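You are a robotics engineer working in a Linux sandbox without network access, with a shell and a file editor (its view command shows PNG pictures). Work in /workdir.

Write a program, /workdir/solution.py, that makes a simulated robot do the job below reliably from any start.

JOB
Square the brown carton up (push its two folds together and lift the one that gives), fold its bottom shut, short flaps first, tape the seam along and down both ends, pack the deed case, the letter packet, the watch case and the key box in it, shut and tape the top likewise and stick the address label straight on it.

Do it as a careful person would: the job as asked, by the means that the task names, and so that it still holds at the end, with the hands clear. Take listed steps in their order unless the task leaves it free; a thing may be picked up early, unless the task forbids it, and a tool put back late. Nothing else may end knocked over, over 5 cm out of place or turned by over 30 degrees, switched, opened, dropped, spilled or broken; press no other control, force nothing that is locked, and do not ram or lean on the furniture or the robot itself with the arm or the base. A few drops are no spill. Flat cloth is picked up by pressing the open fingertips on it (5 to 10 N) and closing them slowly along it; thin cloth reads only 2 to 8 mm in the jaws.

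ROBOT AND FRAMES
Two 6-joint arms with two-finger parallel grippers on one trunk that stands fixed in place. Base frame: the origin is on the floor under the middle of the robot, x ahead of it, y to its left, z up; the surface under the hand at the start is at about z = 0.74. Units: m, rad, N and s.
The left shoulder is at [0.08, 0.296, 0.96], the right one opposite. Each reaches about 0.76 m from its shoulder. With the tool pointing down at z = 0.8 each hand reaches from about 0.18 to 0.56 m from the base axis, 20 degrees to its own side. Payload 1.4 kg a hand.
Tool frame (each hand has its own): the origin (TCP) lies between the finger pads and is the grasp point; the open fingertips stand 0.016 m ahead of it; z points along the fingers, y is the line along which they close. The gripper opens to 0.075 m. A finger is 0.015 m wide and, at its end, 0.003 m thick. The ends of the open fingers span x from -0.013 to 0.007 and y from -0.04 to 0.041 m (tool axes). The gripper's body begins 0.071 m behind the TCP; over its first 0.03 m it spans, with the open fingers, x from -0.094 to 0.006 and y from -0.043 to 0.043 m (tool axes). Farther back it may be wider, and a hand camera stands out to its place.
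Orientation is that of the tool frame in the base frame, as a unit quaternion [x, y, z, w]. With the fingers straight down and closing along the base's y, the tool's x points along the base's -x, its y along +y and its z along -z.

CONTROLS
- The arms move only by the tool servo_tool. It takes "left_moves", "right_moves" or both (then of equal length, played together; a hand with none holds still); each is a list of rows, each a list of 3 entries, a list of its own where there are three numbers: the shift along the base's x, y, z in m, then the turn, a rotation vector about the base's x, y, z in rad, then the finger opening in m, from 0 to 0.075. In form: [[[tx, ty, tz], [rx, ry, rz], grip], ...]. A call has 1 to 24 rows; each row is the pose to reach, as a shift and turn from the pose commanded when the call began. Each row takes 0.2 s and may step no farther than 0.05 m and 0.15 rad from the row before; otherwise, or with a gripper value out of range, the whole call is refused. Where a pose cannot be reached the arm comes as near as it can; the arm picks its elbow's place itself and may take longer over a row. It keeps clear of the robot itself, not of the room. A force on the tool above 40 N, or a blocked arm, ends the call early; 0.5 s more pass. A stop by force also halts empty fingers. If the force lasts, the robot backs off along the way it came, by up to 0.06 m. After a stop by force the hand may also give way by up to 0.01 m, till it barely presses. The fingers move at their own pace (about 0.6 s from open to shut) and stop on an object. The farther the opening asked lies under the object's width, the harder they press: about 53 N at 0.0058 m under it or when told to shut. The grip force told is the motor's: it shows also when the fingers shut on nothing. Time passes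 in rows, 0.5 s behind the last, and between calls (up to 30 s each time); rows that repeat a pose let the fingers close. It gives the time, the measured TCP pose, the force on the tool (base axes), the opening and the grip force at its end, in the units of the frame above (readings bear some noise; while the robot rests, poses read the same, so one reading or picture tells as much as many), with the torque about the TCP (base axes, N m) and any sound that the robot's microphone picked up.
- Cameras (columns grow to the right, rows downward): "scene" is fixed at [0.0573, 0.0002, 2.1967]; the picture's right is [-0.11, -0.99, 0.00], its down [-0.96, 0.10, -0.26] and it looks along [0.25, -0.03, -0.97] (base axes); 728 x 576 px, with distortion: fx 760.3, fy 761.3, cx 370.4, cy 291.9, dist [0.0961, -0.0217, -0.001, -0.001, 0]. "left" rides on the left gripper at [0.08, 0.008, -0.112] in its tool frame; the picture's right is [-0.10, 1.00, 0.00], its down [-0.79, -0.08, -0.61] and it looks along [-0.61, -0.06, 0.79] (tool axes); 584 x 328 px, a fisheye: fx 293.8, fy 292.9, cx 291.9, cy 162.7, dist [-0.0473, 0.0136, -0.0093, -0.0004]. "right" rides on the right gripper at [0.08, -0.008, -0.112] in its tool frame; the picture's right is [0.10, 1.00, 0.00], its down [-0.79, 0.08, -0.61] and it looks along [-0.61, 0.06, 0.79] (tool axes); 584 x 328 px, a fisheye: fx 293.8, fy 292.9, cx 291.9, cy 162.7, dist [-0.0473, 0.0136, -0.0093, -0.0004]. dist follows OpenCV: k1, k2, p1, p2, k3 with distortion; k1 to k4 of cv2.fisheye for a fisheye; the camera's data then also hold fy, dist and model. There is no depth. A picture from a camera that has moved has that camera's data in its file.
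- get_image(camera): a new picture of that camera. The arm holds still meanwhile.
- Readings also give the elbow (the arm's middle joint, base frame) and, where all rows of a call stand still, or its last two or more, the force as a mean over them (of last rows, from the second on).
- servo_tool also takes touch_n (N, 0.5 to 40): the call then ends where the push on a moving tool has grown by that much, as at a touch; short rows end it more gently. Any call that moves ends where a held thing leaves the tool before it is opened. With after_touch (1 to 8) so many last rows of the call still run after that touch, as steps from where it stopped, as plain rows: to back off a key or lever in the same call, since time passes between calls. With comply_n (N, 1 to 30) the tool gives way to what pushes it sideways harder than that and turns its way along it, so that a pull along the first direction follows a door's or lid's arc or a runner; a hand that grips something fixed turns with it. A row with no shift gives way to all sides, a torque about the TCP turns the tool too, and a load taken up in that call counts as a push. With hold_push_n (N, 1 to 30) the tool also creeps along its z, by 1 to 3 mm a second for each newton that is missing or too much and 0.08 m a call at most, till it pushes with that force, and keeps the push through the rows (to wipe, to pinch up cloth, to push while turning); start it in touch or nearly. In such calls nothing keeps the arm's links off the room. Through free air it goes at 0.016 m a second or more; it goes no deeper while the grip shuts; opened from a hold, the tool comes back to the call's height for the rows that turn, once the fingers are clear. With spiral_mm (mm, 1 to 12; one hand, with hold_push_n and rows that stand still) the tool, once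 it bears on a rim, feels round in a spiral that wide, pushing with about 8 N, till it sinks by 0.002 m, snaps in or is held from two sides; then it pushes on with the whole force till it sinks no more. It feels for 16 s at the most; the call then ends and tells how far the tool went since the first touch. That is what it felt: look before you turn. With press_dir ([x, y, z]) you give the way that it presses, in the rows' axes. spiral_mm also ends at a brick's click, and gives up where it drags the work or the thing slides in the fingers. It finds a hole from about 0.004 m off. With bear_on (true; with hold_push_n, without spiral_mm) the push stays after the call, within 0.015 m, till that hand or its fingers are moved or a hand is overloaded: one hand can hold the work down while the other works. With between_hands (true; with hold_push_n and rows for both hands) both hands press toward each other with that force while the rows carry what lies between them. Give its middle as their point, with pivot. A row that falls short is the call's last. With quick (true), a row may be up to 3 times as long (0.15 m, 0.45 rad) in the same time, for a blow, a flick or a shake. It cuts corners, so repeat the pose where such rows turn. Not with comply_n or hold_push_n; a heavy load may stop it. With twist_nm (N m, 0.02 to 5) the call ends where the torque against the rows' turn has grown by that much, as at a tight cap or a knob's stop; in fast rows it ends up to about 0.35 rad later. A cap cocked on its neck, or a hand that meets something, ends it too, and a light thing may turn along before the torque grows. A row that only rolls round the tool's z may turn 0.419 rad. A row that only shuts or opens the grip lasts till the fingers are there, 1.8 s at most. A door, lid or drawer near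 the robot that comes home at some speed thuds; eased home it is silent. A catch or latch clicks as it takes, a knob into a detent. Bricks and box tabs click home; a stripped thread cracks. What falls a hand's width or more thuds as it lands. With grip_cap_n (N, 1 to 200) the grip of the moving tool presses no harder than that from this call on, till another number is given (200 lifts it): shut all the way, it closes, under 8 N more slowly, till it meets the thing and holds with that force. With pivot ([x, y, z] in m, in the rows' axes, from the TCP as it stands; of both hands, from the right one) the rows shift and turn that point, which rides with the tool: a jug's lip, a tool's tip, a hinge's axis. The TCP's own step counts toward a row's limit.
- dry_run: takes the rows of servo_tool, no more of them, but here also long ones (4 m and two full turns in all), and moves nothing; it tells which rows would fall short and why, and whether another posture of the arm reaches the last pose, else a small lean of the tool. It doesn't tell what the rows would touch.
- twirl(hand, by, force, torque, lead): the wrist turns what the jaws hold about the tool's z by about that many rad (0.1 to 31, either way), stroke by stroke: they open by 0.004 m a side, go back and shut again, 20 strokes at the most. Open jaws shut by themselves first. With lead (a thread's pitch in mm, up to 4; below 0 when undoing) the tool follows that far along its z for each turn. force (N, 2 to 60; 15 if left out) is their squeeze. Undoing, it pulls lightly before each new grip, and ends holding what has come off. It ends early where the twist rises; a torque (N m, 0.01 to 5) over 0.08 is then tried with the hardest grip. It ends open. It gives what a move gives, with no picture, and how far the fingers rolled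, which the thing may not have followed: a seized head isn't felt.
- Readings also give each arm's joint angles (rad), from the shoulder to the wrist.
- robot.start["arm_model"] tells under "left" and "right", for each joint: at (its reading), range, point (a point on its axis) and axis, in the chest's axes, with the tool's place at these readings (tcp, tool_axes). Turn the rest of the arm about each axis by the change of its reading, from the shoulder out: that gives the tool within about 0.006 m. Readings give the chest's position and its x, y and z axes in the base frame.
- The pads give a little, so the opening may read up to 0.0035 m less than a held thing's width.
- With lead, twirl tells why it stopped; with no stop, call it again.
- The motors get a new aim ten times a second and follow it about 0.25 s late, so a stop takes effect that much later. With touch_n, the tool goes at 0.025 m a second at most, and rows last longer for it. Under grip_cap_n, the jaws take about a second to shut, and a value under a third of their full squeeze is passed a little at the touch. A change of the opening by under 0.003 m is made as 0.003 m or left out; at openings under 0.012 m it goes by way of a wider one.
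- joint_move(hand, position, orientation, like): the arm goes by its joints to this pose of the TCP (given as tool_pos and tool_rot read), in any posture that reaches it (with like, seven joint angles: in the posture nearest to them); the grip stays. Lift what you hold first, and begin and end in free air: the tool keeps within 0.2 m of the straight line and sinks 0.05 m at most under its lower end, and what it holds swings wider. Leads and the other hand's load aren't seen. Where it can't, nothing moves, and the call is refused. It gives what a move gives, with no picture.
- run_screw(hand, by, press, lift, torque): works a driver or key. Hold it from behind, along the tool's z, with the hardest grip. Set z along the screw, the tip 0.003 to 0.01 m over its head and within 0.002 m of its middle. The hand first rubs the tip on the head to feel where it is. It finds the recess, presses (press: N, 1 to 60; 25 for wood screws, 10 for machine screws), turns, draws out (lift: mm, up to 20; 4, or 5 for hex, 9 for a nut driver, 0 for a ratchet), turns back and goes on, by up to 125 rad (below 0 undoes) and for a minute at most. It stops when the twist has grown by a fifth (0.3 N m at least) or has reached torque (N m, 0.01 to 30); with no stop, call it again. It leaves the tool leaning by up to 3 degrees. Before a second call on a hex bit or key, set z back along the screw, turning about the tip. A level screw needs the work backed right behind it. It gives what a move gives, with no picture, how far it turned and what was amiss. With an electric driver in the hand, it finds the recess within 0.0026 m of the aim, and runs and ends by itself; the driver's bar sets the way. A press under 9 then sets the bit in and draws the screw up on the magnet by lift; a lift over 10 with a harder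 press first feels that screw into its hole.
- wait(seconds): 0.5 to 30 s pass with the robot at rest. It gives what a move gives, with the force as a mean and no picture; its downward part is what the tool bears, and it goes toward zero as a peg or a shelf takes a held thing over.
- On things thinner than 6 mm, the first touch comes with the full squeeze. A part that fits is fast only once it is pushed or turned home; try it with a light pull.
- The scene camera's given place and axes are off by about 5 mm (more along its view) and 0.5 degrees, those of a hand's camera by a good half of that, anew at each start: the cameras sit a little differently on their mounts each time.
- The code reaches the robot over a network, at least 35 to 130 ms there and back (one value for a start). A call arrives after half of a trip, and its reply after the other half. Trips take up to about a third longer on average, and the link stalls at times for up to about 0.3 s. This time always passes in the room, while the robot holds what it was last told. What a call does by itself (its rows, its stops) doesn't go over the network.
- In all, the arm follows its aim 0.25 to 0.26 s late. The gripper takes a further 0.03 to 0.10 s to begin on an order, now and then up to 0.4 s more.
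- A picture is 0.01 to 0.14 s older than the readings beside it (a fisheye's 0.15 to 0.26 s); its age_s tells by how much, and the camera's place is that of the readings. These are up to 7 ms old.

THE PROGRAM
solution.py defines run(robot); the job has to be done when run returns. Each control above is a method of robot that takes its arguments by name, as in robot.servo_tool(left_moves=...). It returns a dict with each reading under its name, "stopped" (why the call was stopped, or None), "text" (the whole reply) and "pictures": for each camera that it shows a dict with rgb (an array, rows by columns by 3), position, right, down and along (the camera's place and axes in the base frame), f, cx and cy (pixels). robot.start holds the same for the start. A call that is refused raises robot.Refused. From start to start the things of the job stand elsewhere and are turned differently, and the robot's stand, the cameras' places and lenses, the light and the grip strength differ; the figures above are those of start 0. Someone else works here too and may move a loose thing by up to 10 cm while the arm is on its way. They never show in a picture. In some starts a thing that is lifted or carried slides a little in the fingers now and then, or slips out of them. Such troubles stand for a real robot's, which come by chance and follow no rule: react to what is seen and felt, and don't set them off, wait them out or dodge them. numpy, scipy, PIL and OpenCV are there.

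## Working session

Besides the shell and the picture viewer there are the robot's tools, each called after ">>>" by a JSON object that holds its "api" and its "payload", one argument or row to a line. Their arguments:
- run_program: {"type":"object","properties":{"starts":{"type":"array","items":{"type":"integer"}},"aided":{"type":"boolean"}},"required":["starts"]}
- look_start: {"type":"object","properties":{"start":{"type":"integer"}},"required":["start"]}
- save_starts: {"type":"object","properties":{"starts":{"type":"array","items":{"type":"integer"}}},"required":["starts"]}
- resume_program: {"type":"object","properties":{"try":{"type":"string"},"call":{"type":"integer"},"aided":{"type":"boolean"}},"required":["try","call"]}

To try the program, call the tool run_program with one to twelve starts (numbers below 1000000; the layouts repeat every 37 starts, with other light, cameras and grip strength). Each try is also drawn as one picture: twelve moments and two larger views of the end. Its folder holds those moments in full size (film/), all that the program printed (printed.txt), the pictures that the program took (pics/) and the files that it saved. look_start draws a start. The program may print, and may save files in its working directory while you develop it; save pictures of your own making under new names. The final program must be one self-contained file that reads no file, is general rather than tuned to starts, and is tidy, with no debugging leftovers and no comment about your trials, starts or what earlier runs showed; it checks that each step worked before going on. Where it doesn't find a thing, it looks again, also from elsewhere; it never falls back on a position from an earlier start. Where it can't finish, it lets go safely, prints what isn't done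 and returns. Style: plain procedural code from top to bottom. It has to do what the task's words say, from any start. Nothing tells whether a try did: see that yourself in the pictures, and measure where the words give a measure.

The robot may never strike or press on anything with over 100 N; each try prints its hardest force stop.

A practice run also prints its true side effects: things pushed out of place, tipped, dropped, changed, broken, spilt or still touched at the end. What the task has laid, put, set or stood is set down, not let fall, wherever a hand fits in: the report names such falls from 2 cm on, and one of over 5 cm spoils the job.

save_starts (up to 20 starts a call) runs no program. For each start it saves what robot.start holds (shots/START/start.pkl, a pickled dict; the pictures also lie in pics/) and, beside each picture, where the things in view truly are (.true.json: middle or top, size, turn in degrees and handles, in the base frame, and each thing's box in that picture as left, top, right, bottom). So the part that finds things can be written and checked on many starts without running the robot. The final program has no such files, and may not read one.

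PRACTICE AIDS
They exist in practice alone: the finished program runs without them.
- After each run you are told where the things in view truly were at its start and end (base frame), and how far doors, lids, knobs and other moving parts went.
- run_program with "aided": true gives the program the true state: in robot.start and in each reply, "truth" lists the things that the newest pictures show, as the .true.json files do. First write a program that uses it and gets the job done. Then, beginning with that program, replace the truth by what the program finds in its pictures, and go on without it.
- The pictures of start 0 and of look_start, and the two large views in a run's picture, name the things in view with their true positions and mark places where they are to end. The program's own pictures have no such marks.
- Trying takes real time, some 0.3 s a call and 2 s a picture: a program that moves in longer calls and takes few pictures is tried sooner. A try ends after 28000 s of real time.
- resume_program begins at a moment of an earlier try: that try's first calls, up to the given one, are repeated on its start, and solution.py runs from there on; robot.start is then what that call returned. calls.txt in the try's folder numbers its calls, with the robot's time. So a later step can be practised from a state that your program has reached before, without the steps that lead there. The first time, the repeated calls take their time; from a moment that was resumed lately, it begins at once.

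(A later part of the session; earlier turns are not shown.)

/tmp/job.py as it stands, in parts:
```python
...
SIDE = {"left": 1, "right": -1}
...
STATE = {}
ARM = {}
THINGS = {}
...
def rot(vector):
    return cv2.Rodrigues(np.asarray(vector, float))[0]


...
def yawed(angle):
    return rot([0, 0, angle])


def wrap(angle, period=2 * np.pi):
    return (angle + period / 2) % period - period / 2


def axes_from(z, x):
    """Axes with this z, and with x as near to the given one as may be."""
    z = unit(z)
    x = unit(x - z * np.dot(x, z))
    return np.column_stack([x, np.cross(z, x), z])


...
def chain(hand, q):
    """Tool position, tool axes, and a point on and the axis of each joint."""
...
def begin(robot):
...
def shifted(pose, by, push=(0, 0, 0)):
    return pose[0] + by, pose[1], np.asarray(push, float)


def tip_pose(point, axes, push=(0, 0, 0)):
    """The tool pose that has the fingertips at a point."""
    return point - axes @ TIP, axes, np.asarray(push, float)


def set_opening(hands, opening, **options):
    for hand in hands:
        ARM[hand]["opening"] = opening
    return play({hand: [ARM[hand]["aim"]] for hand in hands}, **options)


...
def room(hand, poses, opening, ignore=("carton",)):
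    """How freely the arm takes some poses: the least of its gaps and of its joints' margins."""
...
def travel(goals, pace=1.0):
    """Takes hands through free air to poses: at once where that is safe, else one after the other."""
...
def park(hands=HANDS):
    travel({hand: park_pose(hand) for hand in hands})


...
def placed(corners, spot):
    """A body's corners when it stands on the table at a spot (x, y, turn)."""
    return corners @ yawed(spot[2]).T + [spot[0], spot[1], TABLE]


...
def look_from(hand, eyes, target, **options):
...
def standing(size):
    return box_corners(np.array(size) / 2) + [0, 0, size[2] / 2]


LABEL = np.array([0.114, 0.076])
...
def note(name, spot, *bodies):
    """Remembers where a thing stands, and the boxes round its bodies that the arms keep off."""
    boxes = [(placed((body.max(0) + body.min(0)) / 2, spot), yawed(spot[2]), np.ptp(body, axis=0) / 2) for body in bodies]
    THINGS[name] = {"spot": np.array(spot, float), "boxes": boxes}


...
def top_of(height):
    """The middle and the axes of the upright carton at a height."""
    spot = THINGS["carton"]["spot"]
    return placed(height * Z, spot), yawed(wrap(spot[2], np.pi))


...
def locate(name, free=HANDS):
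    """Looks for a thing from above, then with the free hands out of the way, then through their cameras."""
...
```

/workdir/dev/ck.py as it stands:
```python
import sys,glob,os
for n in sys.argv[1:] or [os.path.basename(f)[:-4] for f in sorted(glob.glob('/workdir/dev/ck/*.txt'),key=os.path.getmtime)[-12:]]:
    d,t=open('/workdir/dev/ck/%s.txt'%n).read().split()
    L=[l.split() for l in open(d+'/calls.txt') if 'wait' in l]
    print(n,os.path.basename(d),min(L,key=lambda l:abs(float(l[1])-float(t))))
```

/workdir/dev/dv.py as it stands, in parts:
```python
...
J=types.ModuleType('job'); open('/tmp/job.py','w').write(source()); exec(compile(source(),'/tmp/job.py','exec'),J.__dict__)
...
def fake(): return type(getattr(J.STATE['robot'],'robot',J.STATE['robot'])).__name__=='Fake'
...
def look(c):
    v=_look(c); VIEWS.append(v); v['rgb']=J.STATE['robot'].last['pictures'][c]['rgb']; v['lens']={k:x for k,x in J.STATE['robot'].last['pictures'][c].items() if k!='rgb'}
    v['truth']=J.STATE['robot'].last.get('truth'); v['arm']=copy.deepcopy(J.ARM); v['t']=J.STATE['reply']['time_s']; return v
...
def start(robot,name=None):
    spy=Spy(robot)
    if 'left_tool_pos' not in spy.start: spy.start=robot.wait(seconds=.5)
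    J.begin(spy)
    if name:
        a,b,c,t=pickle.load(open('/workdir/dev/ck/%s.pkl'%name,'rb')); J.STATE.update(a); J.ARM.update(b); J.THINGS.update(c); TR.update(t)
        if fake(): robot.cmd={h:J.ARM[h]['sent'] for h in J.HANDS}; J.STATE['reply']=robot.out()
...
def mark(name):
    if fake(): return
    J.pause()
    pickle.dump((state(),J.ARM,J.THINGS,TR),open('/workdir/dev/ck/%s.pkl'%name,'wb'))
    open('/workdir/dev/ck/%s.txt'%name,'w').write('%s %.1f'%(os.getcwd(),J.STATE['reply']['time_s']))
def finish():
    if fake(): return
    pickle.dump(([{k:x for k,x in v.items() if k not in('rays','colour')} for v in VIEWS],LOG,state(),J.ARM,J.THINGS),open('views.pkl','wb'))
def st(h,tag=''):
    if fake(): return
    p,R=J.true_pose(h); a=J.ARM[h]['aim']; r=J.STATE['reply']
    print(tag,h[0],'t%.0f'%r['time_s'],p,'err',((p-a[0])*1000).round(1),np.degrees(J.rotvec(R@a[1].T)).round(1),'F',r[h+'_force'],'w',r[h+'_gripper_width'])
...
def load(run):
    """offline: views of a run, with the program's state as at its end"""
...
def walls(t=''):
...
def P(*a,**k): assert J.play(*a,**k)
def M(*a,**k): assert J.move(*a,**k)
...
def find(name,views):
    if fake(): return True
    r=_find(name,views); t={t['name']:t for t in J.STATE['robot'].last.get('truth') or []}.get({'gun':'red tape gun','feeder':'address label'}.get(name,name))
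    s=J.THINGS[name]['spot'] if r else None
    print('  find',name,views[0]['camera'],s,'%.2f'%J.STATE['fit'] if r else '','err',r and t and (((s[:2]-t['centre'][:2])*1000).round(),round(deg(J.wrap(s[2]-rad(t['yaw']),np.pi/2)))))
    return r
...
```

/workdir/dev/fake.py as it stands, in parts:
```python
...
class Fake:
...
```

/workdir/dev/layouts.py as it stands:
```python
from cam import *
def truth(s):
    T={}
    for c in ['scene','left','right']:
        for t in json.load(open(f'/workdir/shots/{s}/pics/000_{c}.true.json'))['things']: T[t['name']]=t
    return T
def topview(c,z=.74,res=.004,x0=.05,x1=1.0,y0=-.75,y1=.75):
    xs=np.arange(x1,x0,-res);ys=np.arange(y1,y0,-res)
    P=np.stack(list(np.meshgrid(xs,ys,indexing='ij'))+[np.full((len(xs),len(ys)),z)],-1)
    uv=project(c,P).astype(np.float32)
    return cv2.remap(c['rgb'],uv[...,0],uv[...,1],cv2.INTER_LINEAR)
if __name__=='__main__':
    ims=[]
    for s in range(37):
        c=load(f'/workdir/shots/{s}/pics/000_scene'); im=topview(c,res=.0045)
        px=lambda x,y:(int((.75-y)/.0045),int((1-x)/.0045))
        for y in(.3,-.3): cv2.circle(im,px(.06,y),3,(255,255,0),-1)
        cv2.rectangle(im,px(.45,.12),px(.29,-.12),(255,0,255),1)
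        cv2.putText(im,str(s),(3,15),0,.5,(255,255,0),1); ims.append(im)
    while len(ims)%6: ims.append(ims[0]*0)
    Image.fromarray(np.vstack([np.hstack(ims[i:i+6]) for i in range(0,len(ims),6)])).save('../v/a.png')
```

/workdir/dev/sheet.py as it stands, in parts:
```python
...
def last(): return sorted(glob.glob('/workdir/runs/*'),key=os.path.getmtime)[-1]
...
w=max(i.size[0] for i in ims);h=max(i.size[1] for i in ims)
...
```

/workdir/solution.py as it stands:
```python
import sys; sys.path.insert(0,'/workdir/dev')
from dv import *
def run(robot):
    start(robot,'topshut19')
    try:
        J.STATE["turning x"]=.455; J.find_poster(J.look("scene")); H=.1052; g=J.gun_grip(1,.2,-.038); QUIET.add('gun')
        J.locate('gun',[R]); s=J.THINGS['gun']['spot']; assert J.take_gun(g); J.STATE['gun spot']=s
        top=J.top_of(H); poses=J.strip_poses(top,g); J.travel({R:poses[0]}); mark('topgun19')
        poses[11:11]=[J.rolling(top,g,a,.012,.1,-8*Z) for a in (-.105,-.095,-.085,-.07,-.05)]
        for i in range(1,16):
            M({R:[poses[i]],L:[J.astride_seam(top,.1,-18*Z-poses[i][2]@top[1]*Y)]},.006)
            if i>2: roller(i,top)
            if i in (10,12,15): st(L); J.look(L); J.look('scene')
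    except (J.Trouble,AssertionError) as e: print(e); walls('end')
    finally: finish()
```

>>> {"api": "resume_program", "payload": {
  "try": "072_start19",
  "call": 340,
  "aided": true
}}

```text
start 19: the program ran to its end; ended at 684 s after 34 calls; force stops 0; side effects: cp carton back top is still touched; cp carton front top is still touched; cp gun is still touched; picture: runs/074_start19/film.png
truly, at the start (base frame, m): brown carton middle [0.45, 0.122, 0.742], turned -94.0 degrees; deed case middle [0.489, -0.445, 0.758], turned 113.0 degrees; brown carton inside top [0.405, 0.125, 0.823], turned -94.0 degrees; letter packet middle [0.308, 0.481, 0.752], turned 110.0 degrees; watch case middle [0.425, 0.538, 0.756], turned -101.0 degrees; key box middle [0.429, 0.348, 0.753], turned 77.0 degrees; address label middle [0.54, 0.38, 0.815], turned -90.0 degrees; brown carton back bottom flap middle [0.348, -0.031, 0.751], turned to 0.0 degrees (shut 90.0, open 0.0); brown carton front bottom flap middle [0.359, 0.128, 0.742], turned to 0.0 degrees (shut 90.0, open 0.0); brown carton back wall middle [0.439, -0.037, 0.751], turned to 178.0 degrees (shut 90.0, open 0.0); brown carton left bottom flap middle [0.365, 0.168, 0.748], turned to 0.0 degrees (shut 90.0, open 0.0); brown carton left wall middle [0.453, 0.162, 0.748], turned to 2.0 degrees (shut 90.0, open 0.0); label feeder middle [0.566, 0.38, 0.777], turned -90.0 degrees; brown carton back top flap middle [0.53, -0.043, 0.751], turned to 0.0 degrees (shut 90.0, open 0.0); brown carton left top flap middle [0.54, 0.157, 0.748], turned to 0.0 degrees (shut 90.0, open 0.0); brown carton front top flap middle [0.541, 0.116, 0.742], turned to 0.0 degrees (shut 90.0, open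 0.0)
truly, at the end (base frame, m): brown carton middle [0.331, 0.02, 0.792], turned 89.0 degrees; address label middle [0.54, 0.38, 0.815], turned -90.0 degrees; brown carton right top flap middle [0.413, 0.1, 0.839], turned to 90.0 degrees (shut 90.0, open 0.0); red tape gun middle [0.415, -0.067, 1.004], turned -89.0 degrees; brown carton right wall middle [0.414, 0.141, 0.792], turned to 90.1 degrees (shut 90.0, open 0.0); brown carton front top flap middle [0.372, 0.019, 0.843], turned to 90.3 degrees (shut 90.0, open 0.0); brown carton back top flap middle [0.454, 0.018, 0.843], turned to 90.3 degrees (shut 90.0, open 0.0); brown carton back wall middle [0.495, 0.018, 0.792], turned to 89.9 degrees (shut 90.0, open 0.0); brown carton left top flap middle [0.412, -0.062, 0.839], turned to 90.0 degrees (shut 90.0, open 0.0); label feeder middle [0.566, 0.38, 0.777], turned -90.0 degrees; leaflet middle [0.804, 0.05, 0.873], turned -90.0 degrees
truly, parts that move: brown carton back bottom flap turns from 90 (shut) to 0 (open) degrees: 0 at the start, 0 to 0 on the way, 0 at the end; brown carton front bottom flap turns from 90 (shut) to 0 (open) degrees: 0 at the start, 0 to 0 on the way, 0 at the end; brown carton back wall turns from 90 (shut) to 0 (open) degrees: 178 at the start, 89.9 to 178 on the way, 89.9 at the end; brown carton left bottom flap turns from 90 (shut) to 0 (open) degrees: 0 at the start, 0 to 89.7 on the way, 89.7 at the end; brown carton left wall turns from 90 (shut) to 0 (open) degrees: 2 at the start, 2 to 90.1 on the way, 90.1 at the end; brown carton back top flap turns from 90 (shut) to 0 (open) degrees: 0 at the start, 0 to 90.3 on the way, 90.3 at the end; brown carton left top flap turns from 90 (shut) to 0 (open) degrees: 0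 at the start, 0 to 90 on the way, 90 at the end; brown carton front top flap turns from 90 (shut) to 0 (open) degrees: 0 at the start, 0 to 90.3 on the way, 90.3 at the end
  find gun scene None  err False
  find gun scene [ 0.298 -0.475  1.17 ] 0.93 err (array([-6.,  3.]), 1)
  find gun right [ 0.288 -0.478  1.183] 0.94 err (array([-16.,   0.]), 2)
rip 3 t669 roller [   2. -138.  -51.] err [ 1.8 -2.9  1.3] rot [-0.7 -0.2 -0.3] F [0.0, -5.2, -6.5] [-1.03, -0.07, 0.05]
rip 4 t671 roller [   2. -139.  -11.] err [ 2.2 -3.5  1.4] rot [-0.6 -0.4 -0.5] F [1.2, -5.5, -6.1] [-1.0, 0.01, 0.08]
5 t672 roller [   4. -138.   -3.] err [ 3.9 -3.1  2.7] rot [-0.6 -0.7 -0.8] F [1.3, -3.1, -3.1] [-0.45, 0.06, 0.03]
6 t673 roller [   3. -136.    6.] err [2.7 0.8 2. ] rot [ 0.2 -0.5 -0.3] F [-0.3, 0.2, -4.2] [0.11, -0.04, -0.01]
7 t674 roller [   2. -132.   27.] err [1.5 3.  3. ] rot [ 0.5 -0.4  0.1] F [-0.5, -0.5, -5.0] [0.15, 0.01, -0.01]
8 t676 roller [   2. -113.   27.] err [1.7 2.  2.9] rot [ 0.5 -0.4  0.3] F [-0.8, -0.5, -4.4] [0.1, -0.02, -0.01]
9 t677 roller [  -5. -120.    9.] err [-4.6 -4.5 -3.3] rot [-1.1  0.9  0.1] F [-0.7, -0.2, -3.0] [0.13, 0.01, 0.0]
rip 10 t678 roller [  -6. -122.    5.] err [-6.2 -6.6 -6.6] rot [-1.5  1.3  0.3] F [-0.5, 0.9, 4.4] [0.16, 0.12, 0.0]
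 l t678 [0.406 0.131 0.852] err [-2.8 -2.  -1.1] [-1.   1.1 -0.1] F [-0.8, -0.5, 18.4] w 0.0503
11 t679 roller [  -5. -116.    6.] err [ -4.7 -11.4  -6.5] rot [-2.2  1.3 -0.4] F [0.6, 0.0, 0.8] [0.16, -0.19, 0.02]
12 t680 roller [  -5. -109.    6.] err [ -4.9 -14.3  -6.2] rot [-2.9  1.3 -0.5] F [-1.3, -0.8, 1.6] [0.07, -0.05, 0.0]
 l t680 [0.406 0.131 0.852] err [-2.8 -2.  -1.1] [-1.   1.1 -0.1] F [-0.4, -0.5, 18.4] w 0.0503
rip 13 t681 roller [  -6. -100.    6.] err [ -5.7 -15.2  -6.1] rot [-3.2  1.3 -0.5] F [0.0, -1.8, 2.0] [0.02, -0.04, 0.02]
rip 14 t682 roller [ -6. -86.   6.] err [ -5.6 -16.3  -6.2] rot [-3.2  1.3 -0.5] F [-0.3, 0.3, 2.7] [0.02, -0.01, -0.01]
rip 15 t684 roller [ -4. -67.   6.] err [ -4.5 -17.1  -5.8] rot [-3.4  1.1 -0.4] F [0.0, -1.9, 4.3] [-0.02, 0.1, 0.02]
 l t684 [0.406 0.131 0.852] err [-2.8 -2.  -1.1] [-1.   1.1 -0.1] F [-0.4, -0.4, 18.3] w 0.0503
```

```bash
cd /workdir; python - <<'E'
import sys; sys.path.insert(0,'/workdir/dev')
from dv import *
import pickle
V,LG,a,b,c=pickle.load(open('runs/073_start19/views.pkl','rb')); J.ARM.update(b)
for i,(h,qc,q,tq) in enumerate(LG):
    p,A,P_,ax=J.chain(h,q); Jm=np.hstack([np.cross(ax,p-P_),ax]); w=np.linalg.solve(Jm,tq)
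    if 4<i<16 or len(LG)-22<i<len(LG)-8: print(i,h[0],p,'dq',deg(q-qc).round(1),'F',w[:3].round(1),w[3:].round(2))
E
python dev/sheet.py 074 left 3 1
```

```text
5 r [ 0.299 -0.525  0.868] dq [ 0.1 -0.1  0.5 -1.9  1.7  0.1] F [ 0.3 -0.1 -5.2] [-0.27 -0.02 -0.01]
6 r [ 0.412 -0.168  0.998] dq [-0.3  0.1 -0.4  4.9 -0.6  1. ] F [-0.6  0.9 -4.7] [ 0.11 -0.02 -0.01]
7 r [0.395 0.007 1.019] dq [-0.3  0.2  0.6  9.9  4.1 -7.1] F [-1.4 -7.  -4.4] [-1.04  0.03  0.23]
8 l [0.408 0.136 0.856] dq [ -0.2  -0.9  -0.7  -2.3 -10.8  -0. ] F [-1.4 -0.4 18.9] [-0.14  0.03  0.01]
9 l [0.412 0.187 0.898] dq [-0.1  0.2 -0.4  0.5  0.2 -0.3] F [-0.4 -0.4  0.5] [ 0.02  0.   -0.05]
10 l [0.147 0.512 1.014] dq [-0.2  0.1  0.  -0.2 -0.5 -0.4] F [0.3 0.4 0.8] [-0.   -0.01  0.03]
11 r [0.4   0.114 1.024] dq [-0.3  0.4  0.1  6.   1.4 -2.5] F [-1.2 -6.4 -4.8] [-0.5   0.05 -0.02]
12 r [0.406 0.    1.1  ] dq [ 0.2  0.4  0.3  2.1 -0.6  0.2] F [ 0.5  1.7 -4.8] [0.09 0.05 0.  ]
13 r [ 0.309 -0.522  0.869] dq [ 0.1 -0.2  0.3 -1.7  2.3  0. ] F [ 1.7 -1.  -4.2] [-0.27  0.02 -0.01]
14 r [ 0.308 -0.524  0.781] dq [-0.1 -0.1  0.2 -1.6  2.4 -0.2] F [-0.7  0.3 -4.5] [-0.22 -0.01 -0.08]
15 r [ 0.309 -0.522  0.768] dq [ 0.  -0.   0.2 -1.5  2.1 -0.2] F [-0.  -0.1 -3.8] [-0.26  0.02 -0.01]
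39 r [ 0.15  -0.525  1.018] dq [-0.2 -0.4  0.2  0.1 -0.5 -0.3] F [-0.8 -1.1  0.8] [-0.04 -0.03  0.02]
40 r [ 0.149 -0.524  1.019] dq [-0.4 -0.3 -0.   0.5 -0.4 -0.4] F [-0.6 -0.1 -0.5] [-0.02 -0.   -0.01]
41 r [ 0.343 -0.45   0.894] dq [-0.1 -0.3  0.7 -0.3 -0.  -0.1] F [-1.2  0.8  0. ] [-0.02  0.04  0.07]
42 r [ 0.31  -0.522  0.767] dq [-0.2 -0.2  0.4 -0.5 -0.4  0.1] F [-0.1  0.   0.3] [ 0.01 -0.05 -0.01]
43 r [ 0.31  -0.521  0.767] dq [ 0.1 -0.1  0.1 -0.1 -0.1  0.2] F [-0.1 -0.4  1.2] [ 0.    0.1  -0.03]
44 r [ 0.309 -0.52   0.868] dq [-0.   0.4 -0.1 -1.5  1.8 -0.1] F [-0.3  0.1 -4.9] [-0.25 -0.04 -0.01]
45 r [ 0.401 -0.163  0.996] dq [-0.1  0.3  0.1  3.5 -0.9  0.7] F [ 0.1  0.9 -3.6] [0.09 0.03 0.06]
46 r [0.411 0.047 1.045] dq [ 0.1  0.1 -0.9 -0.3  1.2 -0.3] F [-0.6 -2.   2.9] [0.06 0.08 0.01]
47 l [0.424 0.138 0.856] dq [  0.   -0.9  -0.7  -0.3 -10.9   0.1] F [-0.5 -1.3 17.8] [-0.2   0.02 -0.03]
48 l [0.431 0.189 0.897] dq [-0.   0.2  0.3 -0.2 -0.3  0.2] F [ 0.6  0.  -0.3] [ 0.01  0.01 -0.01]
49 l [0.147 0.512 1.015] dq [-0.  -0.  -0.1 -0.3 -0.1 -0.3] F [-0.6  0.3  1.3] [-0.01 -0.   -0.03]
50 r [0.419 0.134 1.045] dq [-0.2 -0.  -0.8 -0.6  1.3 -0.4] F [ 0.1 -1.9  2.6] [ 0.04  0.16 -0.  ]
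51 r [0.409 0.003 1.099] dq [ 0.2  0.3  0.1  2.5 -0.5  0.5] F [ 0.8  2.  -3.4] [ 0.14 -0.04  0.02]
/workdir/runs/074_start19 3 (1752, 328)
```

View /workdir/v/a.png

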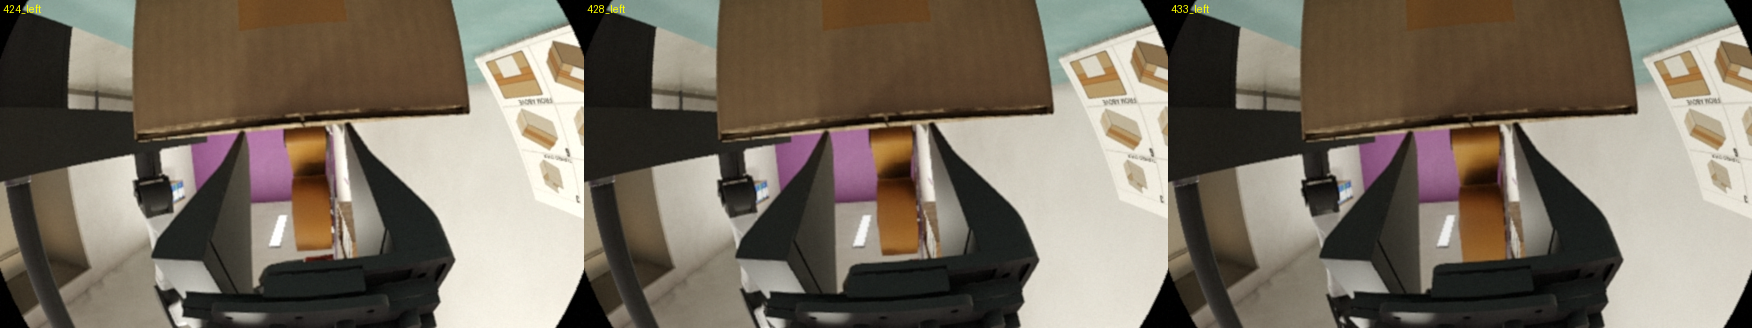

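```bash
cd /workdir; python dev/ck.py sealed19 topgun19; cat > solution.py <<'E'
import sys; sys.path.insert(0,'/workdir/dev')
from dv import *
def run(robot):
    start(robot,'sealed19')
    try:
        J.locate('feeder'); s=J.THINGS['feeder']['spot']; top=J.top_of(.1052)
        J.set_opening(J.HANDS,.075)
        for h in J.HANDS: print(J.look_from(h,[top[0]+[0,J.SIDE[h]*.27,z] for z in (.1,.13)],top[0]+[0,J.SIDE[h]*.12,-.02]) is None)
        J.park([R])
        for e in ((-.17,0,.22),(-.08,.16,.14),(-.2,0,.12)):
            v=J.look_from(L,[J.placed(np.array(e)+k*Z,s) for k in (0,.02,.04)],J.placed(np.array([-.02,0,.075]),s)); print(v is None)
            if v: J.find('feeder',[v])
        print(TR['address label'],TR['label feeder'])
        v=J.look_from(L,[[.55,.05,1.02],[.5,.05,1.05]],[.78,0,.84]); print(v is None)
    except (J.Trouble,AssertionError) as e: print(e); walls('end')
    finally: finish()
E
python dev/fake.py 19
```

```text
sealed19 073_start19 ['425', '831.8', 's', 'wait']
topgun19 074_start19 ['353', '665.3', 's', 'wait']
False
False
False
False
False
{'name': 'address label', 'centre': [0.54, 0.38, 0.815], 'size': [0.076, 0.114, 0.0], 'yaw': -90.0, 'tilt': 0, 'foot_top_z': [0.814, 0.816], 'box': [458, 227, 517, 276]} {'name': 'label feeder', 'centre': [0.566, 0.38, 0.777], 'size': [0.12, 0.118, 0.075], 'yaw': -90.0, 'tilt': 0, 'foot_top_z': [0.74, 0.815], 'box': [437, 208, 517, 286]}
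False
time 27.6
```

>>> {"api": "resume_program", "payload": {
  "try": "073_start19",
  "call": 425,
  "aided": true
}}

```text
start 19: the program ran to its end; ended at 872 s after 22 calls; force stops 0; side effects: none; picture: runs/075_start19/film.png
truly, at the start (base frame, m): brown carton middle [0.45, 0.122, 0.742], turned -94.0 degrees; deed case middle [0.489, -0.445, 0.758], turned 113.0 degrees; brown carton inside top [0.405, 0.125, 0.823], turned -94.0 degrees; letter packet middle [0.308, 0.481, 0.752], turned 110.0 degrees; watch case middle [0.425, 0.538, 0.756], turned -101.0 degrees; key box middle [0.429, 0.348, 0.753], turned 77.0 degrees; address label middle [0.54, 0.38, 0.815], turned -90.0 degrees; brown carton back bottom flap middle [0.348, -0.031, 0.751], turned to 0.0 degrees (shut 90.0, open 0.0); brown carton front bottom flap middle [0.359, 0.128, 0.742], turned to 0.0 degrees (shut 90.0, open 0.0); brown carton back wall middle [0.439, -0.037, 0.751], turned to 178.0 degrees (shut 90.0, open 0.0); brown carton left bottom flap middle [0.365, 0.168, 0.748], turned to 0.0 degrees (shut 90.0, open 0.0); brown carton left wall middle [0.453, 0.162, 0.748], turned to 2.0 degrees (shut 90.0, open 0.0); label feeder middle [0.566, 0.38, 0.777], turned -90.0 degrees; brown carton back top flap middle [0.53, -0.043, 0.751], turned to 0.0 degrees (shut 90.0, open 0.0); brown carton left top flap middle [0.54, 0.157, 0.748], turned to 0.0 degrees (shut 90.0, open 0.0); brown carton front top flap middle [0.541, 0.116, 0.742], turned to 0.0 degrees (shut 90.0, open 0.0)
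truly, at the end (base frame, m): brown carton middle [0.501, 0.016, 0.792], turned -95.0 degrees; address label middle [0.54, 0.38, 0.815], turned -90.0 degrees; leaflet middle [0.804, 0.05, 0.873], turned -90.0 degrees; brown carton front top flap middle [0.46, 0.02, 0.843], turned to 90.3 degrees (shut 90.0, open 0.0); brown carton right top flap middle [0.412, -0.057, 0.839], turned to 90.0 degrees (shut 90.0, open 0.0); red tape gun middle [0.321, -0.47, 0.769], turned 70.0 degrees; brown carton back top flap middle [0.378, 0.028, 0.843], turned to 90.3 degrees (shut 90.0, open 0.0); brown carton right wall middle [0.408, -0.097, 0.792], turned to 90.0 degrees (shut 90.0, open 0.0); brown carton back wall middle [0.338, 0.032, 0.792], turned to 90.0 degrees (shut 90.0, open 0.0); label feeder middle [0.566, 0.38, 0.777], turned -90.0 degrees
truly, parts that move: brown carton back bottom flap turns from 90 (shut) to 0 (open) degrees: 0 at the start, 0 to 90 on the way, 90 at the end; brown carton front bottom flap turns from 90 (shut) to 0 (open) degrees: 0 at the start, 0 to 90 on the way, 90 at the end; brown carton back wall turns from 90 (shut) to 0 (open) degrees: 178 at the start, 89.9 to 178 on the way, 90 at the end; brown carton left bottom flap turns from 90 (shut) to 0 (open) degrees: 0 at the start, 0 to 89.7 on the way, 89.7 at the end; brown carton left wall turns from 90 (shut) to 0 (open) degrees: 2 at the start, 2 to 90.1 on the way, 90 at the end; brown carton back top flap turns from 90 (shut) to 0 (open) degrees: 0 at the start, 0 to 90.3 on the way, 90.3 at the end; brown carton left top flap turns from 90 (shut) to 0 (open) degrees: 0 at the start, 0 to 90 on the way, 90 at the end; brown carton front top flap turns from 90 (shut) to 0 (open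) degrees: 0 at the start, 0 to 90.3 on the way, 90.3 at the end
  find feeder scene [ 0.534  0.376 -0.   ] 1.00 err (array([-6., -4.]), 0)
False
False
False
  find feeder left [ 0.539  0.377 -0.017] 0.96 err (array([-1., -3.]), -1)
False
  find feeder left [ 0.54   0.382 -0.017] 0.92 err (array([0., 2.]), -1)
False
  find feeder left [ 0.531  0.377 -0.046] 0.87 err (array([-9., -3.]), -3)
{'name': 'address label', 'centre': [0.54, 0.38, 0.815], 'size': [0.076, 0.114, 0.0], 'yaw': -90.0, 'tilt': 0, 'foot_top_z': [0.814, 0.816]} {'name': 'label feeder', 'centre': [0.566, 0.38, 0.777], 'size': [0.12, 0.118, 0.075], 'yaw': -90.0, 'tilt': 0, 'foot_top_z': [0.74, 0.815]}
False
```

```bash
cd /workdir; python dev/sheet.py last left,right 2 1.4
```

```text
/workdir/runs/075_start19 6 (1634, 1377)
```

View /workdir/v/a.png

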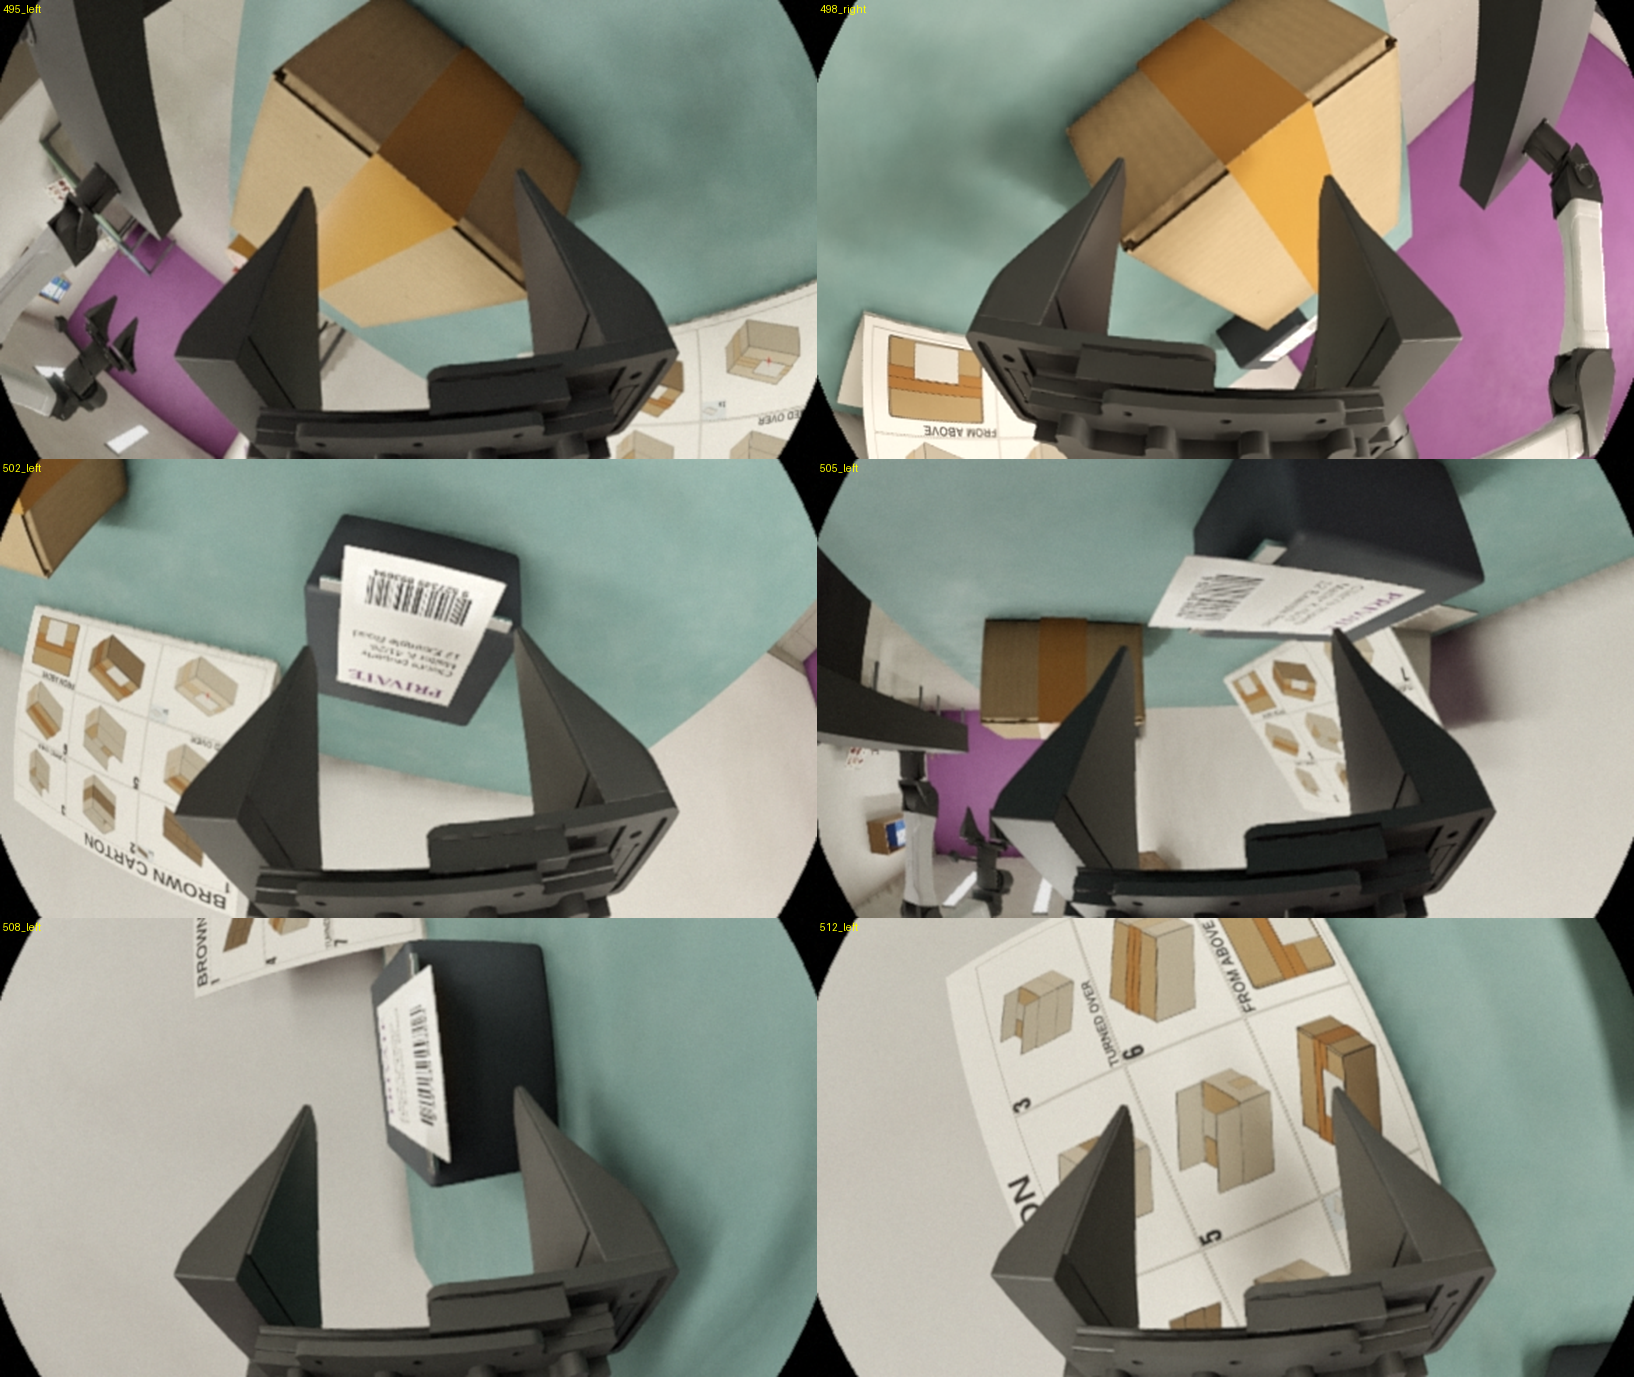

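```bash
cd /workdir; cat > dev/src/i_label.py <<'E'


# ---------------------------------------------------------------- the label

def on_label(spot, height, grip, back=0.0, dip=0.0):
    """The tool's pose round the label's free end; grip is (swung to the side, tilted down, side of the camera)."""
    swing, tilt, side = grip
    axes = yawed(spot[2] + swing) @ rot([0, tilt + dip, 0]) @ axes_from(X, side * Y)
    point = placed(np.array([0.016 - LABEL[0] / 2, -0.022 * np.sin(swing), height]), spot)
    return tip_pose(point - back * axes[:, 2], axes)
E
cat > dev/t6.py <<'E'
import sys; sys.path.insert(0,'/workdir/dev')
from dv import *
import fake as F, itertools
from layouts import truth
f=F.Fake(19); J.begin(f)
S=[np.array([*truth(s)['address label']['centre'][:2],rad(truth(s)['address label']['yaw']+90)]) for s in range(37) if 'address label' in truth(s)]
print(len(S),np.array(S).min(0),np.array(S).max(0))
for sw in (-1.57,-1.2,-.8,-.4,0,.4,.8):
  for side in (-1,1):
    print(sw,side,end=': ')
    for tilt in (0,.15,.3,.5):
        r=[]
        for s in S:
            J.THINGS.clear(); r.append(J.room(L,[J.on_label(s,.075,(sw,tilt,side),b) for b in (0,.04)],.03))
        r=np.array(r); pl=[J.room(L,[J.on_label([x,0,-1.57],.11,(sw,tilt,side),b) for b in (0,.03)],.02) for x in (.375,.445)]
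        print('%2d ok min %4.0f place %4.0f %4.0f |'%((r>.005).sum(),r.min()*1000,*np.array(pl)*1000),end=' ')
    print()
E
python dev/t6.py
```

```text
37 [ 0.456  0.203 -0.611] [0.732 0.473 0.541]
-1.57 -1:  0 ok min -220 place -220 -220 |  3 ok min -220 place -220 -220 |  3 ok min -220 place -220 -220 |  3 ok min -220 place -220 -220 | 
-1.57 1:  0 ok min -220 place -220 -220 |  0 ok min -220 place -220 -220 |  0 ok min -226 place -220 -220 |  0 ok min -228 place -220 -220 | 
-1.2 -1:  2 ok min -225 place -220 -220 |  7 ok min -220 place -220 -220 | 14 ok min -220 place -220 -220 | 16 ok min -220 place -220 -220 | 
-1.2 1:  2 ok min -226 place -220 -220 |  1 ok min -225 place -220 -220 |  1 ok min -227 place -220 -220 |  1 ok min -224 place -220 -220 | 
-0.8 -1: 11 ok min -228 place -220 -220 | 25 ok min -220 place -220 -220 | 26 ok min -220 place -220 -220 | 30 ok min -220 place -220 -220 | 
-0.8 1:  4 ok min -240 place -220 -220 |  8 ok min -223 place -212 -220 |  5 ok min -225 place -172 -220 |  5 ok min -230 place -135 -220 | 
-0.4 -1:  7 ok min -234 place -221 -220 | 22 ok min -201 place -144 -220 | 33 ok min -148 place  -95 -220 | 36 ok min -220 place   35 -220 | 
-0.4 1:  1 ok min -231 place -165 -214 |  7 ok min -202 place -122 -153 | 18 ok min -223 place -167 -156 | 25 ok min -225 place -198 -188 | 
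0 -1:  2 ok min -235 place -114    9 | 12 ok min -206 place   20   18 | 24 ok min -156 place   36   35 | 35 ok min -144 place   60   59 | 
0 1:  1 ok min -235 place -152 -119 |  9 ok min -207 place -124 -138 | 23 ok min -157 place -157 -169 | 35 ok min -125 place -169 -180 | 
0.4 -1:  1 ok min -233 place -159 -124 |  6 ok min -200 place -103   29 | 24 ok min -211 place   17   70 | 28 ok min -229 place   34   75 | 
0.4 1:  5 ok min -233 place -201 -158 | 17 ok min -204 place -151 -108 | 32 ok min -154 place   -1   20 | 37 ok min   13 place   14  -96 | 
0.8 -1:  3 ok min -232 place -208 -163 | 11 ok min -229 place -166 -123 | 10 ok min -224 place -106   26 |  9 ok min -214 place    9   56 | 
0.8 1:  8 ok min -220 place -216 -178 | 28 ok min -220 place -175 -138 | 32 ok min -220 place -114    1 | 31 ok min -220 place   19   45 | 
```

```bash
cd /workdir; cat >> dev/dv.py <<'E'
def label(tag,cams=('right',)):
    for c in cams:
        J.look(c)
    if not fake(): print(tag,J.STATE['reply']['left_force'],J.STATE['reply']['left_gripper_width'],[{k:v for k,v in t.items() if k not in('box','name','size')} for t in J.STATE['robot'].last.get('truth') or [] if 'address' in t['name']])
E
cat > solution.py <<'E'
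import sys; sys.path.insert(0,'/workdir/dev')
from dv import *
def run(robot):
    start(robot,'sealed19')
    try:
        J.locate('feeder'); s=J.THINGS['feeder']['spot']
        if fake(): s=np.array([.54,.38,0]); J.note('feeder',s,J.standing(J.FEEDER)+.026*X)
        J.set_opening(J.HANDS,.075)
        v=J.look_from(L,[J.placed(np.array([-.17,0,.22]),s)],J.placed(np.array([-.02,0,.075]),s)); J.find('feeder',[v]); s=J.THINGS['feeder']['spot']
        print(J.look_from(R,[(.5,.1,.98),(.46,.1,1.0),(.45,.05,1.02)],J.placed(np.array([-.02,0,.1]),s)) is None)
        g=(0,.4,-1); O=lambda up=0,back=0,dip=0:J.on_label(s,.075+up,g,back,dip); print(J.room(L,[O(),O(0,.04)],.03,('feeder',)))
        J.set_opening([L],.03); J.travel({L:O(0,.05)}); M({L:[O()]},.01); label('at',[L,R]); J.set_opening([L],0); label('shut',[L,R]); st(L); mark('labelheld19')
        for up,dip in((.01,0),(.03,-.1),(.06,-.2),(.12,-.4)):
            M({L:[O(up,0,dip)]},.004); label(up,[L,R])
        mark('labelup19')
    except (J.Trouble,AssertionError) as e: print(e); walls('end')
    finally: finish()
E
python dev/fake.py 19
```

```text
False
0.02610387716320556
   WARN {('l', 'ik'): (-0.084, 14, 15)} run:14
time 27.600000000000005
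```

```bash
cd /workdir; sed -i 's/(.12,-.4)/(.12,-.25)/' solution.py; python dev/fake.py 19
```

```text
False
0.02610387716320556
time 27.600000000000005
```

>>> {"api": "resume_program", "payload": {
  "try": "073_start19",
  "call": 425,
  "aided": true
}}

```text
start 19: the program ran to its end; ended at 866 s after 31 calls; force stops 0; side effects: cp label is still touched; picture: runs/076_start19/film.png
truly, at the start (base frame, m): brown carton middle [0.45, 0.122, 0.742], turned -94.0 degrees; deed case middle [0.489, -0.445, 0.758], turned 113.0 degrees; brown carton inside top [0.405, 0.125, 0.823], turned -94.0 degrees; letter packet middle [0.308, 0.481, 0.752], turned 110.0 degrees; watch case middle [0.425, 0.538, 0.756], turned -101.0 degrees; key box middle [0.429, 0.348, 0.753], turned 77.0 degrees; address label middle [0.54, 0.38, 0.815], turned -90.0 degrees; brown carton back bottom flap middle [0.348, -0.031, 0.751], turned to 0.0 degrees (shut 90.0, open 0.0); brown carton front bottom flap middle [0.359, 0.128, 0.742], turned to 0.0 degrees (shut 90.0, open 0.0); brown carton back wall middle [0.439, -0.037, 0.751], turned to 178.0 degrees (shut 90.0, open 0.0); brown carton left bottom flap middle [0.365, 0.168, 0.748], turned to 0.0 degrees (shut 90.0, open 0.0); brown carton left wall middle [0.453, 0.162, 0.748], turned to 2.0 degrees (shut 90.0, open 0.0); label feeder middle [0.566, 0.38, 0.777], turned -90.0 degrees; brown carton back top flap middle [0.53, -0.043, 0.751], turned to 0.0 degrees (shut 90.0, open 0.0); brown carton left top flap middle [0.54, 0.157, 0.748], turned to 0.0 degrees (shut 90.0, open 0.0); brown carton front top flap middle [0.541, 0.116, 0.742], turned to 0.0 degrees (shut 90.0, open 0.0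)
truly, at the end (base frame, m): brown carton middle [0.501, 0.016, 0.792], turned -95.0 degrees; address label middle [0.535, 0.379, 0.917], turned -90.0 degrees; brown carton left top flap middle [0.427, 0.105, 0.839], turned to 90.0 degrees (shut 90.0, open 0.0); brown carton left wall middle [0.43, 0.145, 0.792], turned to 90.0 degrees (shut 90.0, open 0.0); label feeder middle [0.566, 0.38, 0.777], turned -90.0 degrees; brown carton front top flap middle [0.46, 0.02, 0.843], turned to 90.3 degrees (shut 90.0, open 0.0); brown carton back top flap middle [0.378, 0.028, 0.843], turned to 90.3 degrees (shut 90.0, open 0.0); brown carton back wall middle [0.338, 0.032, 0.792], turned to 90.0 degrees (shut 90.0, open 0.0); brown carton right top flap middle [0.412, -0.057, 0.839], turned to 90.0 degrees (shut 90.0, open 0.0); leaflet middle [0.804, 0.05, 0.873], turned -90.0 degrees
truly, parts that move: brown carton back bottom flap turns from 90 (shut) to 0 (open) degrees: 0 at the start, 0 to 0 on the way, 0 at the end; brown carton front bottom flap turns from 90 (shut) to 0 (open) degrees: 0 at the start, 0 to 0 on the way, 0 at the end; brown carton back wall turns from 90 (shut) to 0 (open) degrees: 178 at the start, 90 to 178 on the way, 90 at the end; brown carton left bottom flap turns from 90 (shut) to 0 (open) degrees: 0 at the start, 0 to 89.7 on the way, 89.7 at the end; brown carton left wall turns from 90 (shut) to 0 (open) degrees: 2 at the start, 2 to 90 on the way, 90 at the end; brown carton back top flap turns from 90 (shut) to 0 (open) degrees: 0 at the start, 0 to 90.3 on the way, 90.3 at the end; brown carton left top flap turns from 90 (shut) to 0 (open) degrees: 0 at the start, 0 to 90 on the way, 90 at the end; brown carton front top flap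 turns from 90 (shut) to 0 (open) degrees: 0 at the start, 0 to 90.3 on the way, 90.3 at the end
  find feeder scene [ 0.534  0.376 -0.   ] 1.00 err (array([-6., -4.]), 0)
  find feeder left [ 0.539  0.378 -0.013] 0.96 err (array([-1., -2.]), -1)
False
0.02615512294504054
at [-0.6, 0.5, 0.7] 0.0301 [{'centre': [0.54, 0.38, 0.815], 'yaw': -90.0, 'tilt': 0, 'foot_top_z': [0.814, 0.816]}]
   WARN {('l', 'feeder'): (-0.006, 0, 1)} run:12 set_opening:292
shut [-3.9, 0.4, 2.3] 0.0001 [{'centre': [0.542, 0.38, 0.822], 'yaw': -90.0, 'tilt': 0, 'foot_top_z': [0.815, 0.829]}]
 l t854 [0.485 0.376 0.828] err [2.2 0.2 6.7] [ 0.3 -1.7 -0.3] F [-3.9, 0.4, 2.3] w 0.0001
   WARN {('l', 'feeder'): (-0.003, 0, 3)} run:14
0.01 [0.0, -0.2, -0.1] 0.0001 [{'centre': [0.539, 0.379, 0.823], 'yaw': -90.0, 'tilt': 2, 'foot_top_z': [0.815, 0.831]}]
0.03 [0.0, 0.2, 0.6] 0.0001 [{'centre': [0.538, 0.38, 0.832], 'yaw': -90.0, 'tilt': 19, 'foot_top_z': [0.815, 0.85]}]
0.06 [0.0, 0.6, 0.4] 0.0001 [{'centre': [0.536, 0.38, 0.856], 'yaw': -90.0, 'tilt': 27, 'foot_top_z': [0.833, 0.879]}]
0.12 [0.1, 0.3, -1.3] 0.0001 [{'centre': [0.535, 0.379, 0.917], 'yaw': -90.0, 'tilt': 24, 'foot_top_z': [0.897, 0.937]}]
```

```bash
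cd /workdir; python dev/sheet.py last left,right 4 .75 - 2:
```

```text
/workdir/runs/076_start19 12 (1752, 738)
```

View /workdir/v/a.png

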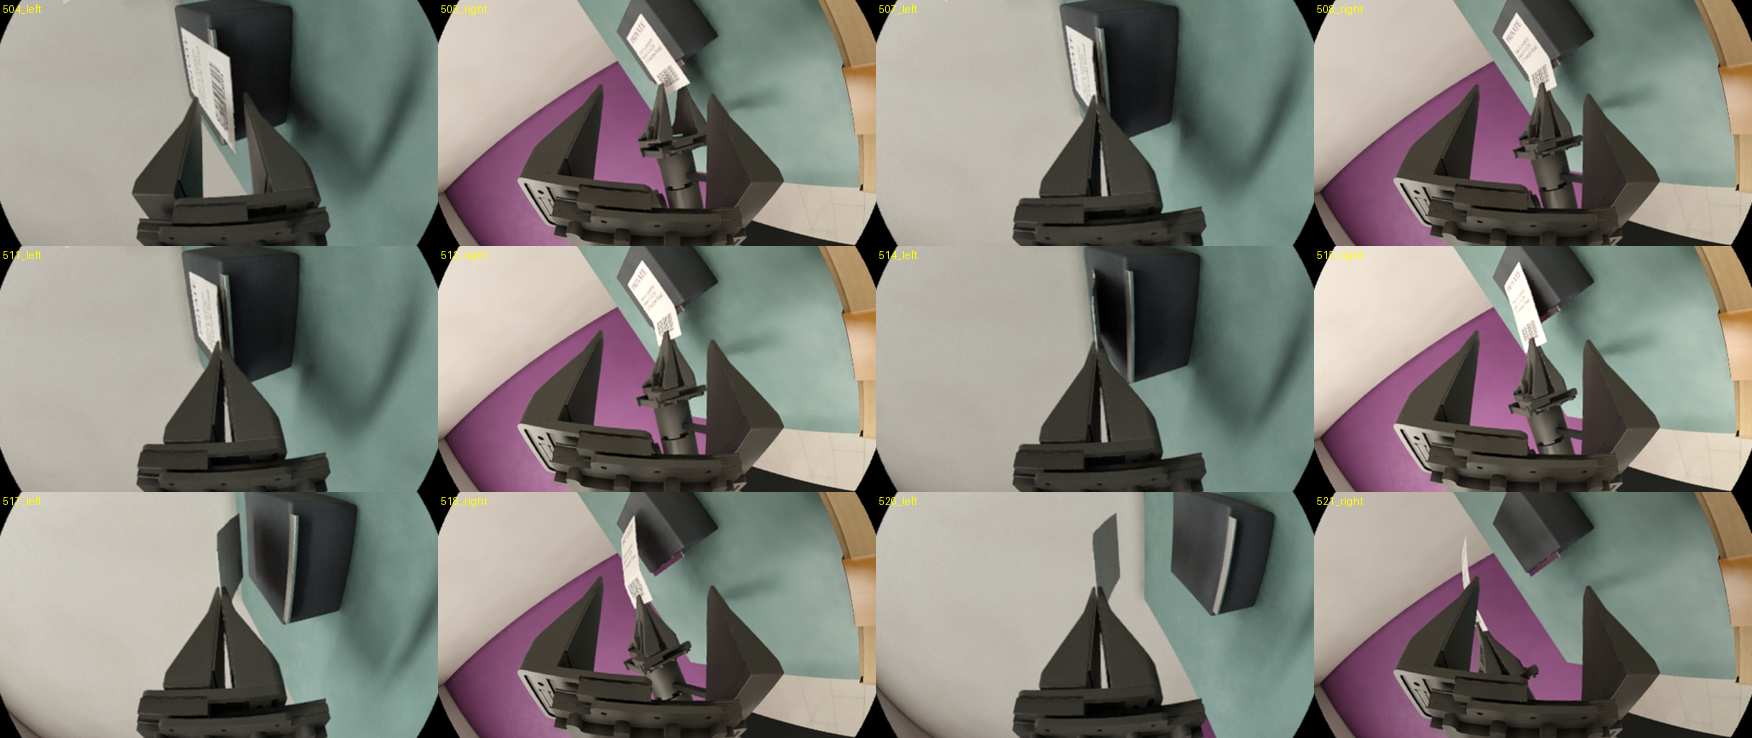

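```bash
cd /workdir; python dev/ck.py labelup19; cat > solution.py <<'E'
import sys; sys.path.insert(0,'/workdir/dev')
from dv import *
def run(robot):
    start(robot,'labelup19')
    try:
        H=.1052; top=J.top_of(H); c=top[0]+top[1]@[.036,0,0]; s=np.array([c[0],c[1],J.wrap(J.THINGS['carton']['spot'][2],np.pi)-np.pi/2])
        g=(0,.4,-1); O=lambda up=0,back=0,dip=0:J.on_label(s,H+up,g,back,dip)
        def press(along,F=0,above=0,w=.045): return J.tip_pose(c+top[1]@[0,along,above+.002],top[1]@J.axes_from(-Z*.8+Y*.6,-Y),-F*Z)
        J.set_opening([R],.045); J.travel({R:press(-.1,0,.06)})
        J.travel({L:O(.08,0,-.1)},.6); label('over')
        for up in (.05,.03,.015,.008): M({L:[O(up,0,-.05)]},.005); label(up)
        st(L); M({R:[press(-.03,0,.01)]},.015); M({R:[press(-.03,0),press(-.03,6)]},.004); label('press',[L,R]); mark('labellaid19')
        P({L:[O(.008+.005*t,0,-.05) for t in (.3,.6,1)]},{L:.01}); label('open',[L,R])
        M({L:[J.shifted(O(.013,0,-.05),top[1]@[0,.03,0])]},.004); label('out',[L,R]); M({L:[O(.06,.06)]}); label('gone',[L,'scene',R]); J.park([L])
        M({R:[press(.05,6),press(-.05,6)]},.008); M({R:[press(-.05,0,.01),press(-.1,0,.08)]}); label('wiped',[R]); J.park(); label('end',['scene']); print(s); mark('labelled19')
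    except (J.Trouble,AssertionError) as e: print(e); walls('end')
    finally: finish()
E
python dev/fake.py 19
```

```text
labelup19 076_start19 ['456', '866.0', 's', 'wait']
[ 0.449  0.017 -1.666]
time 36.99999999999999
```

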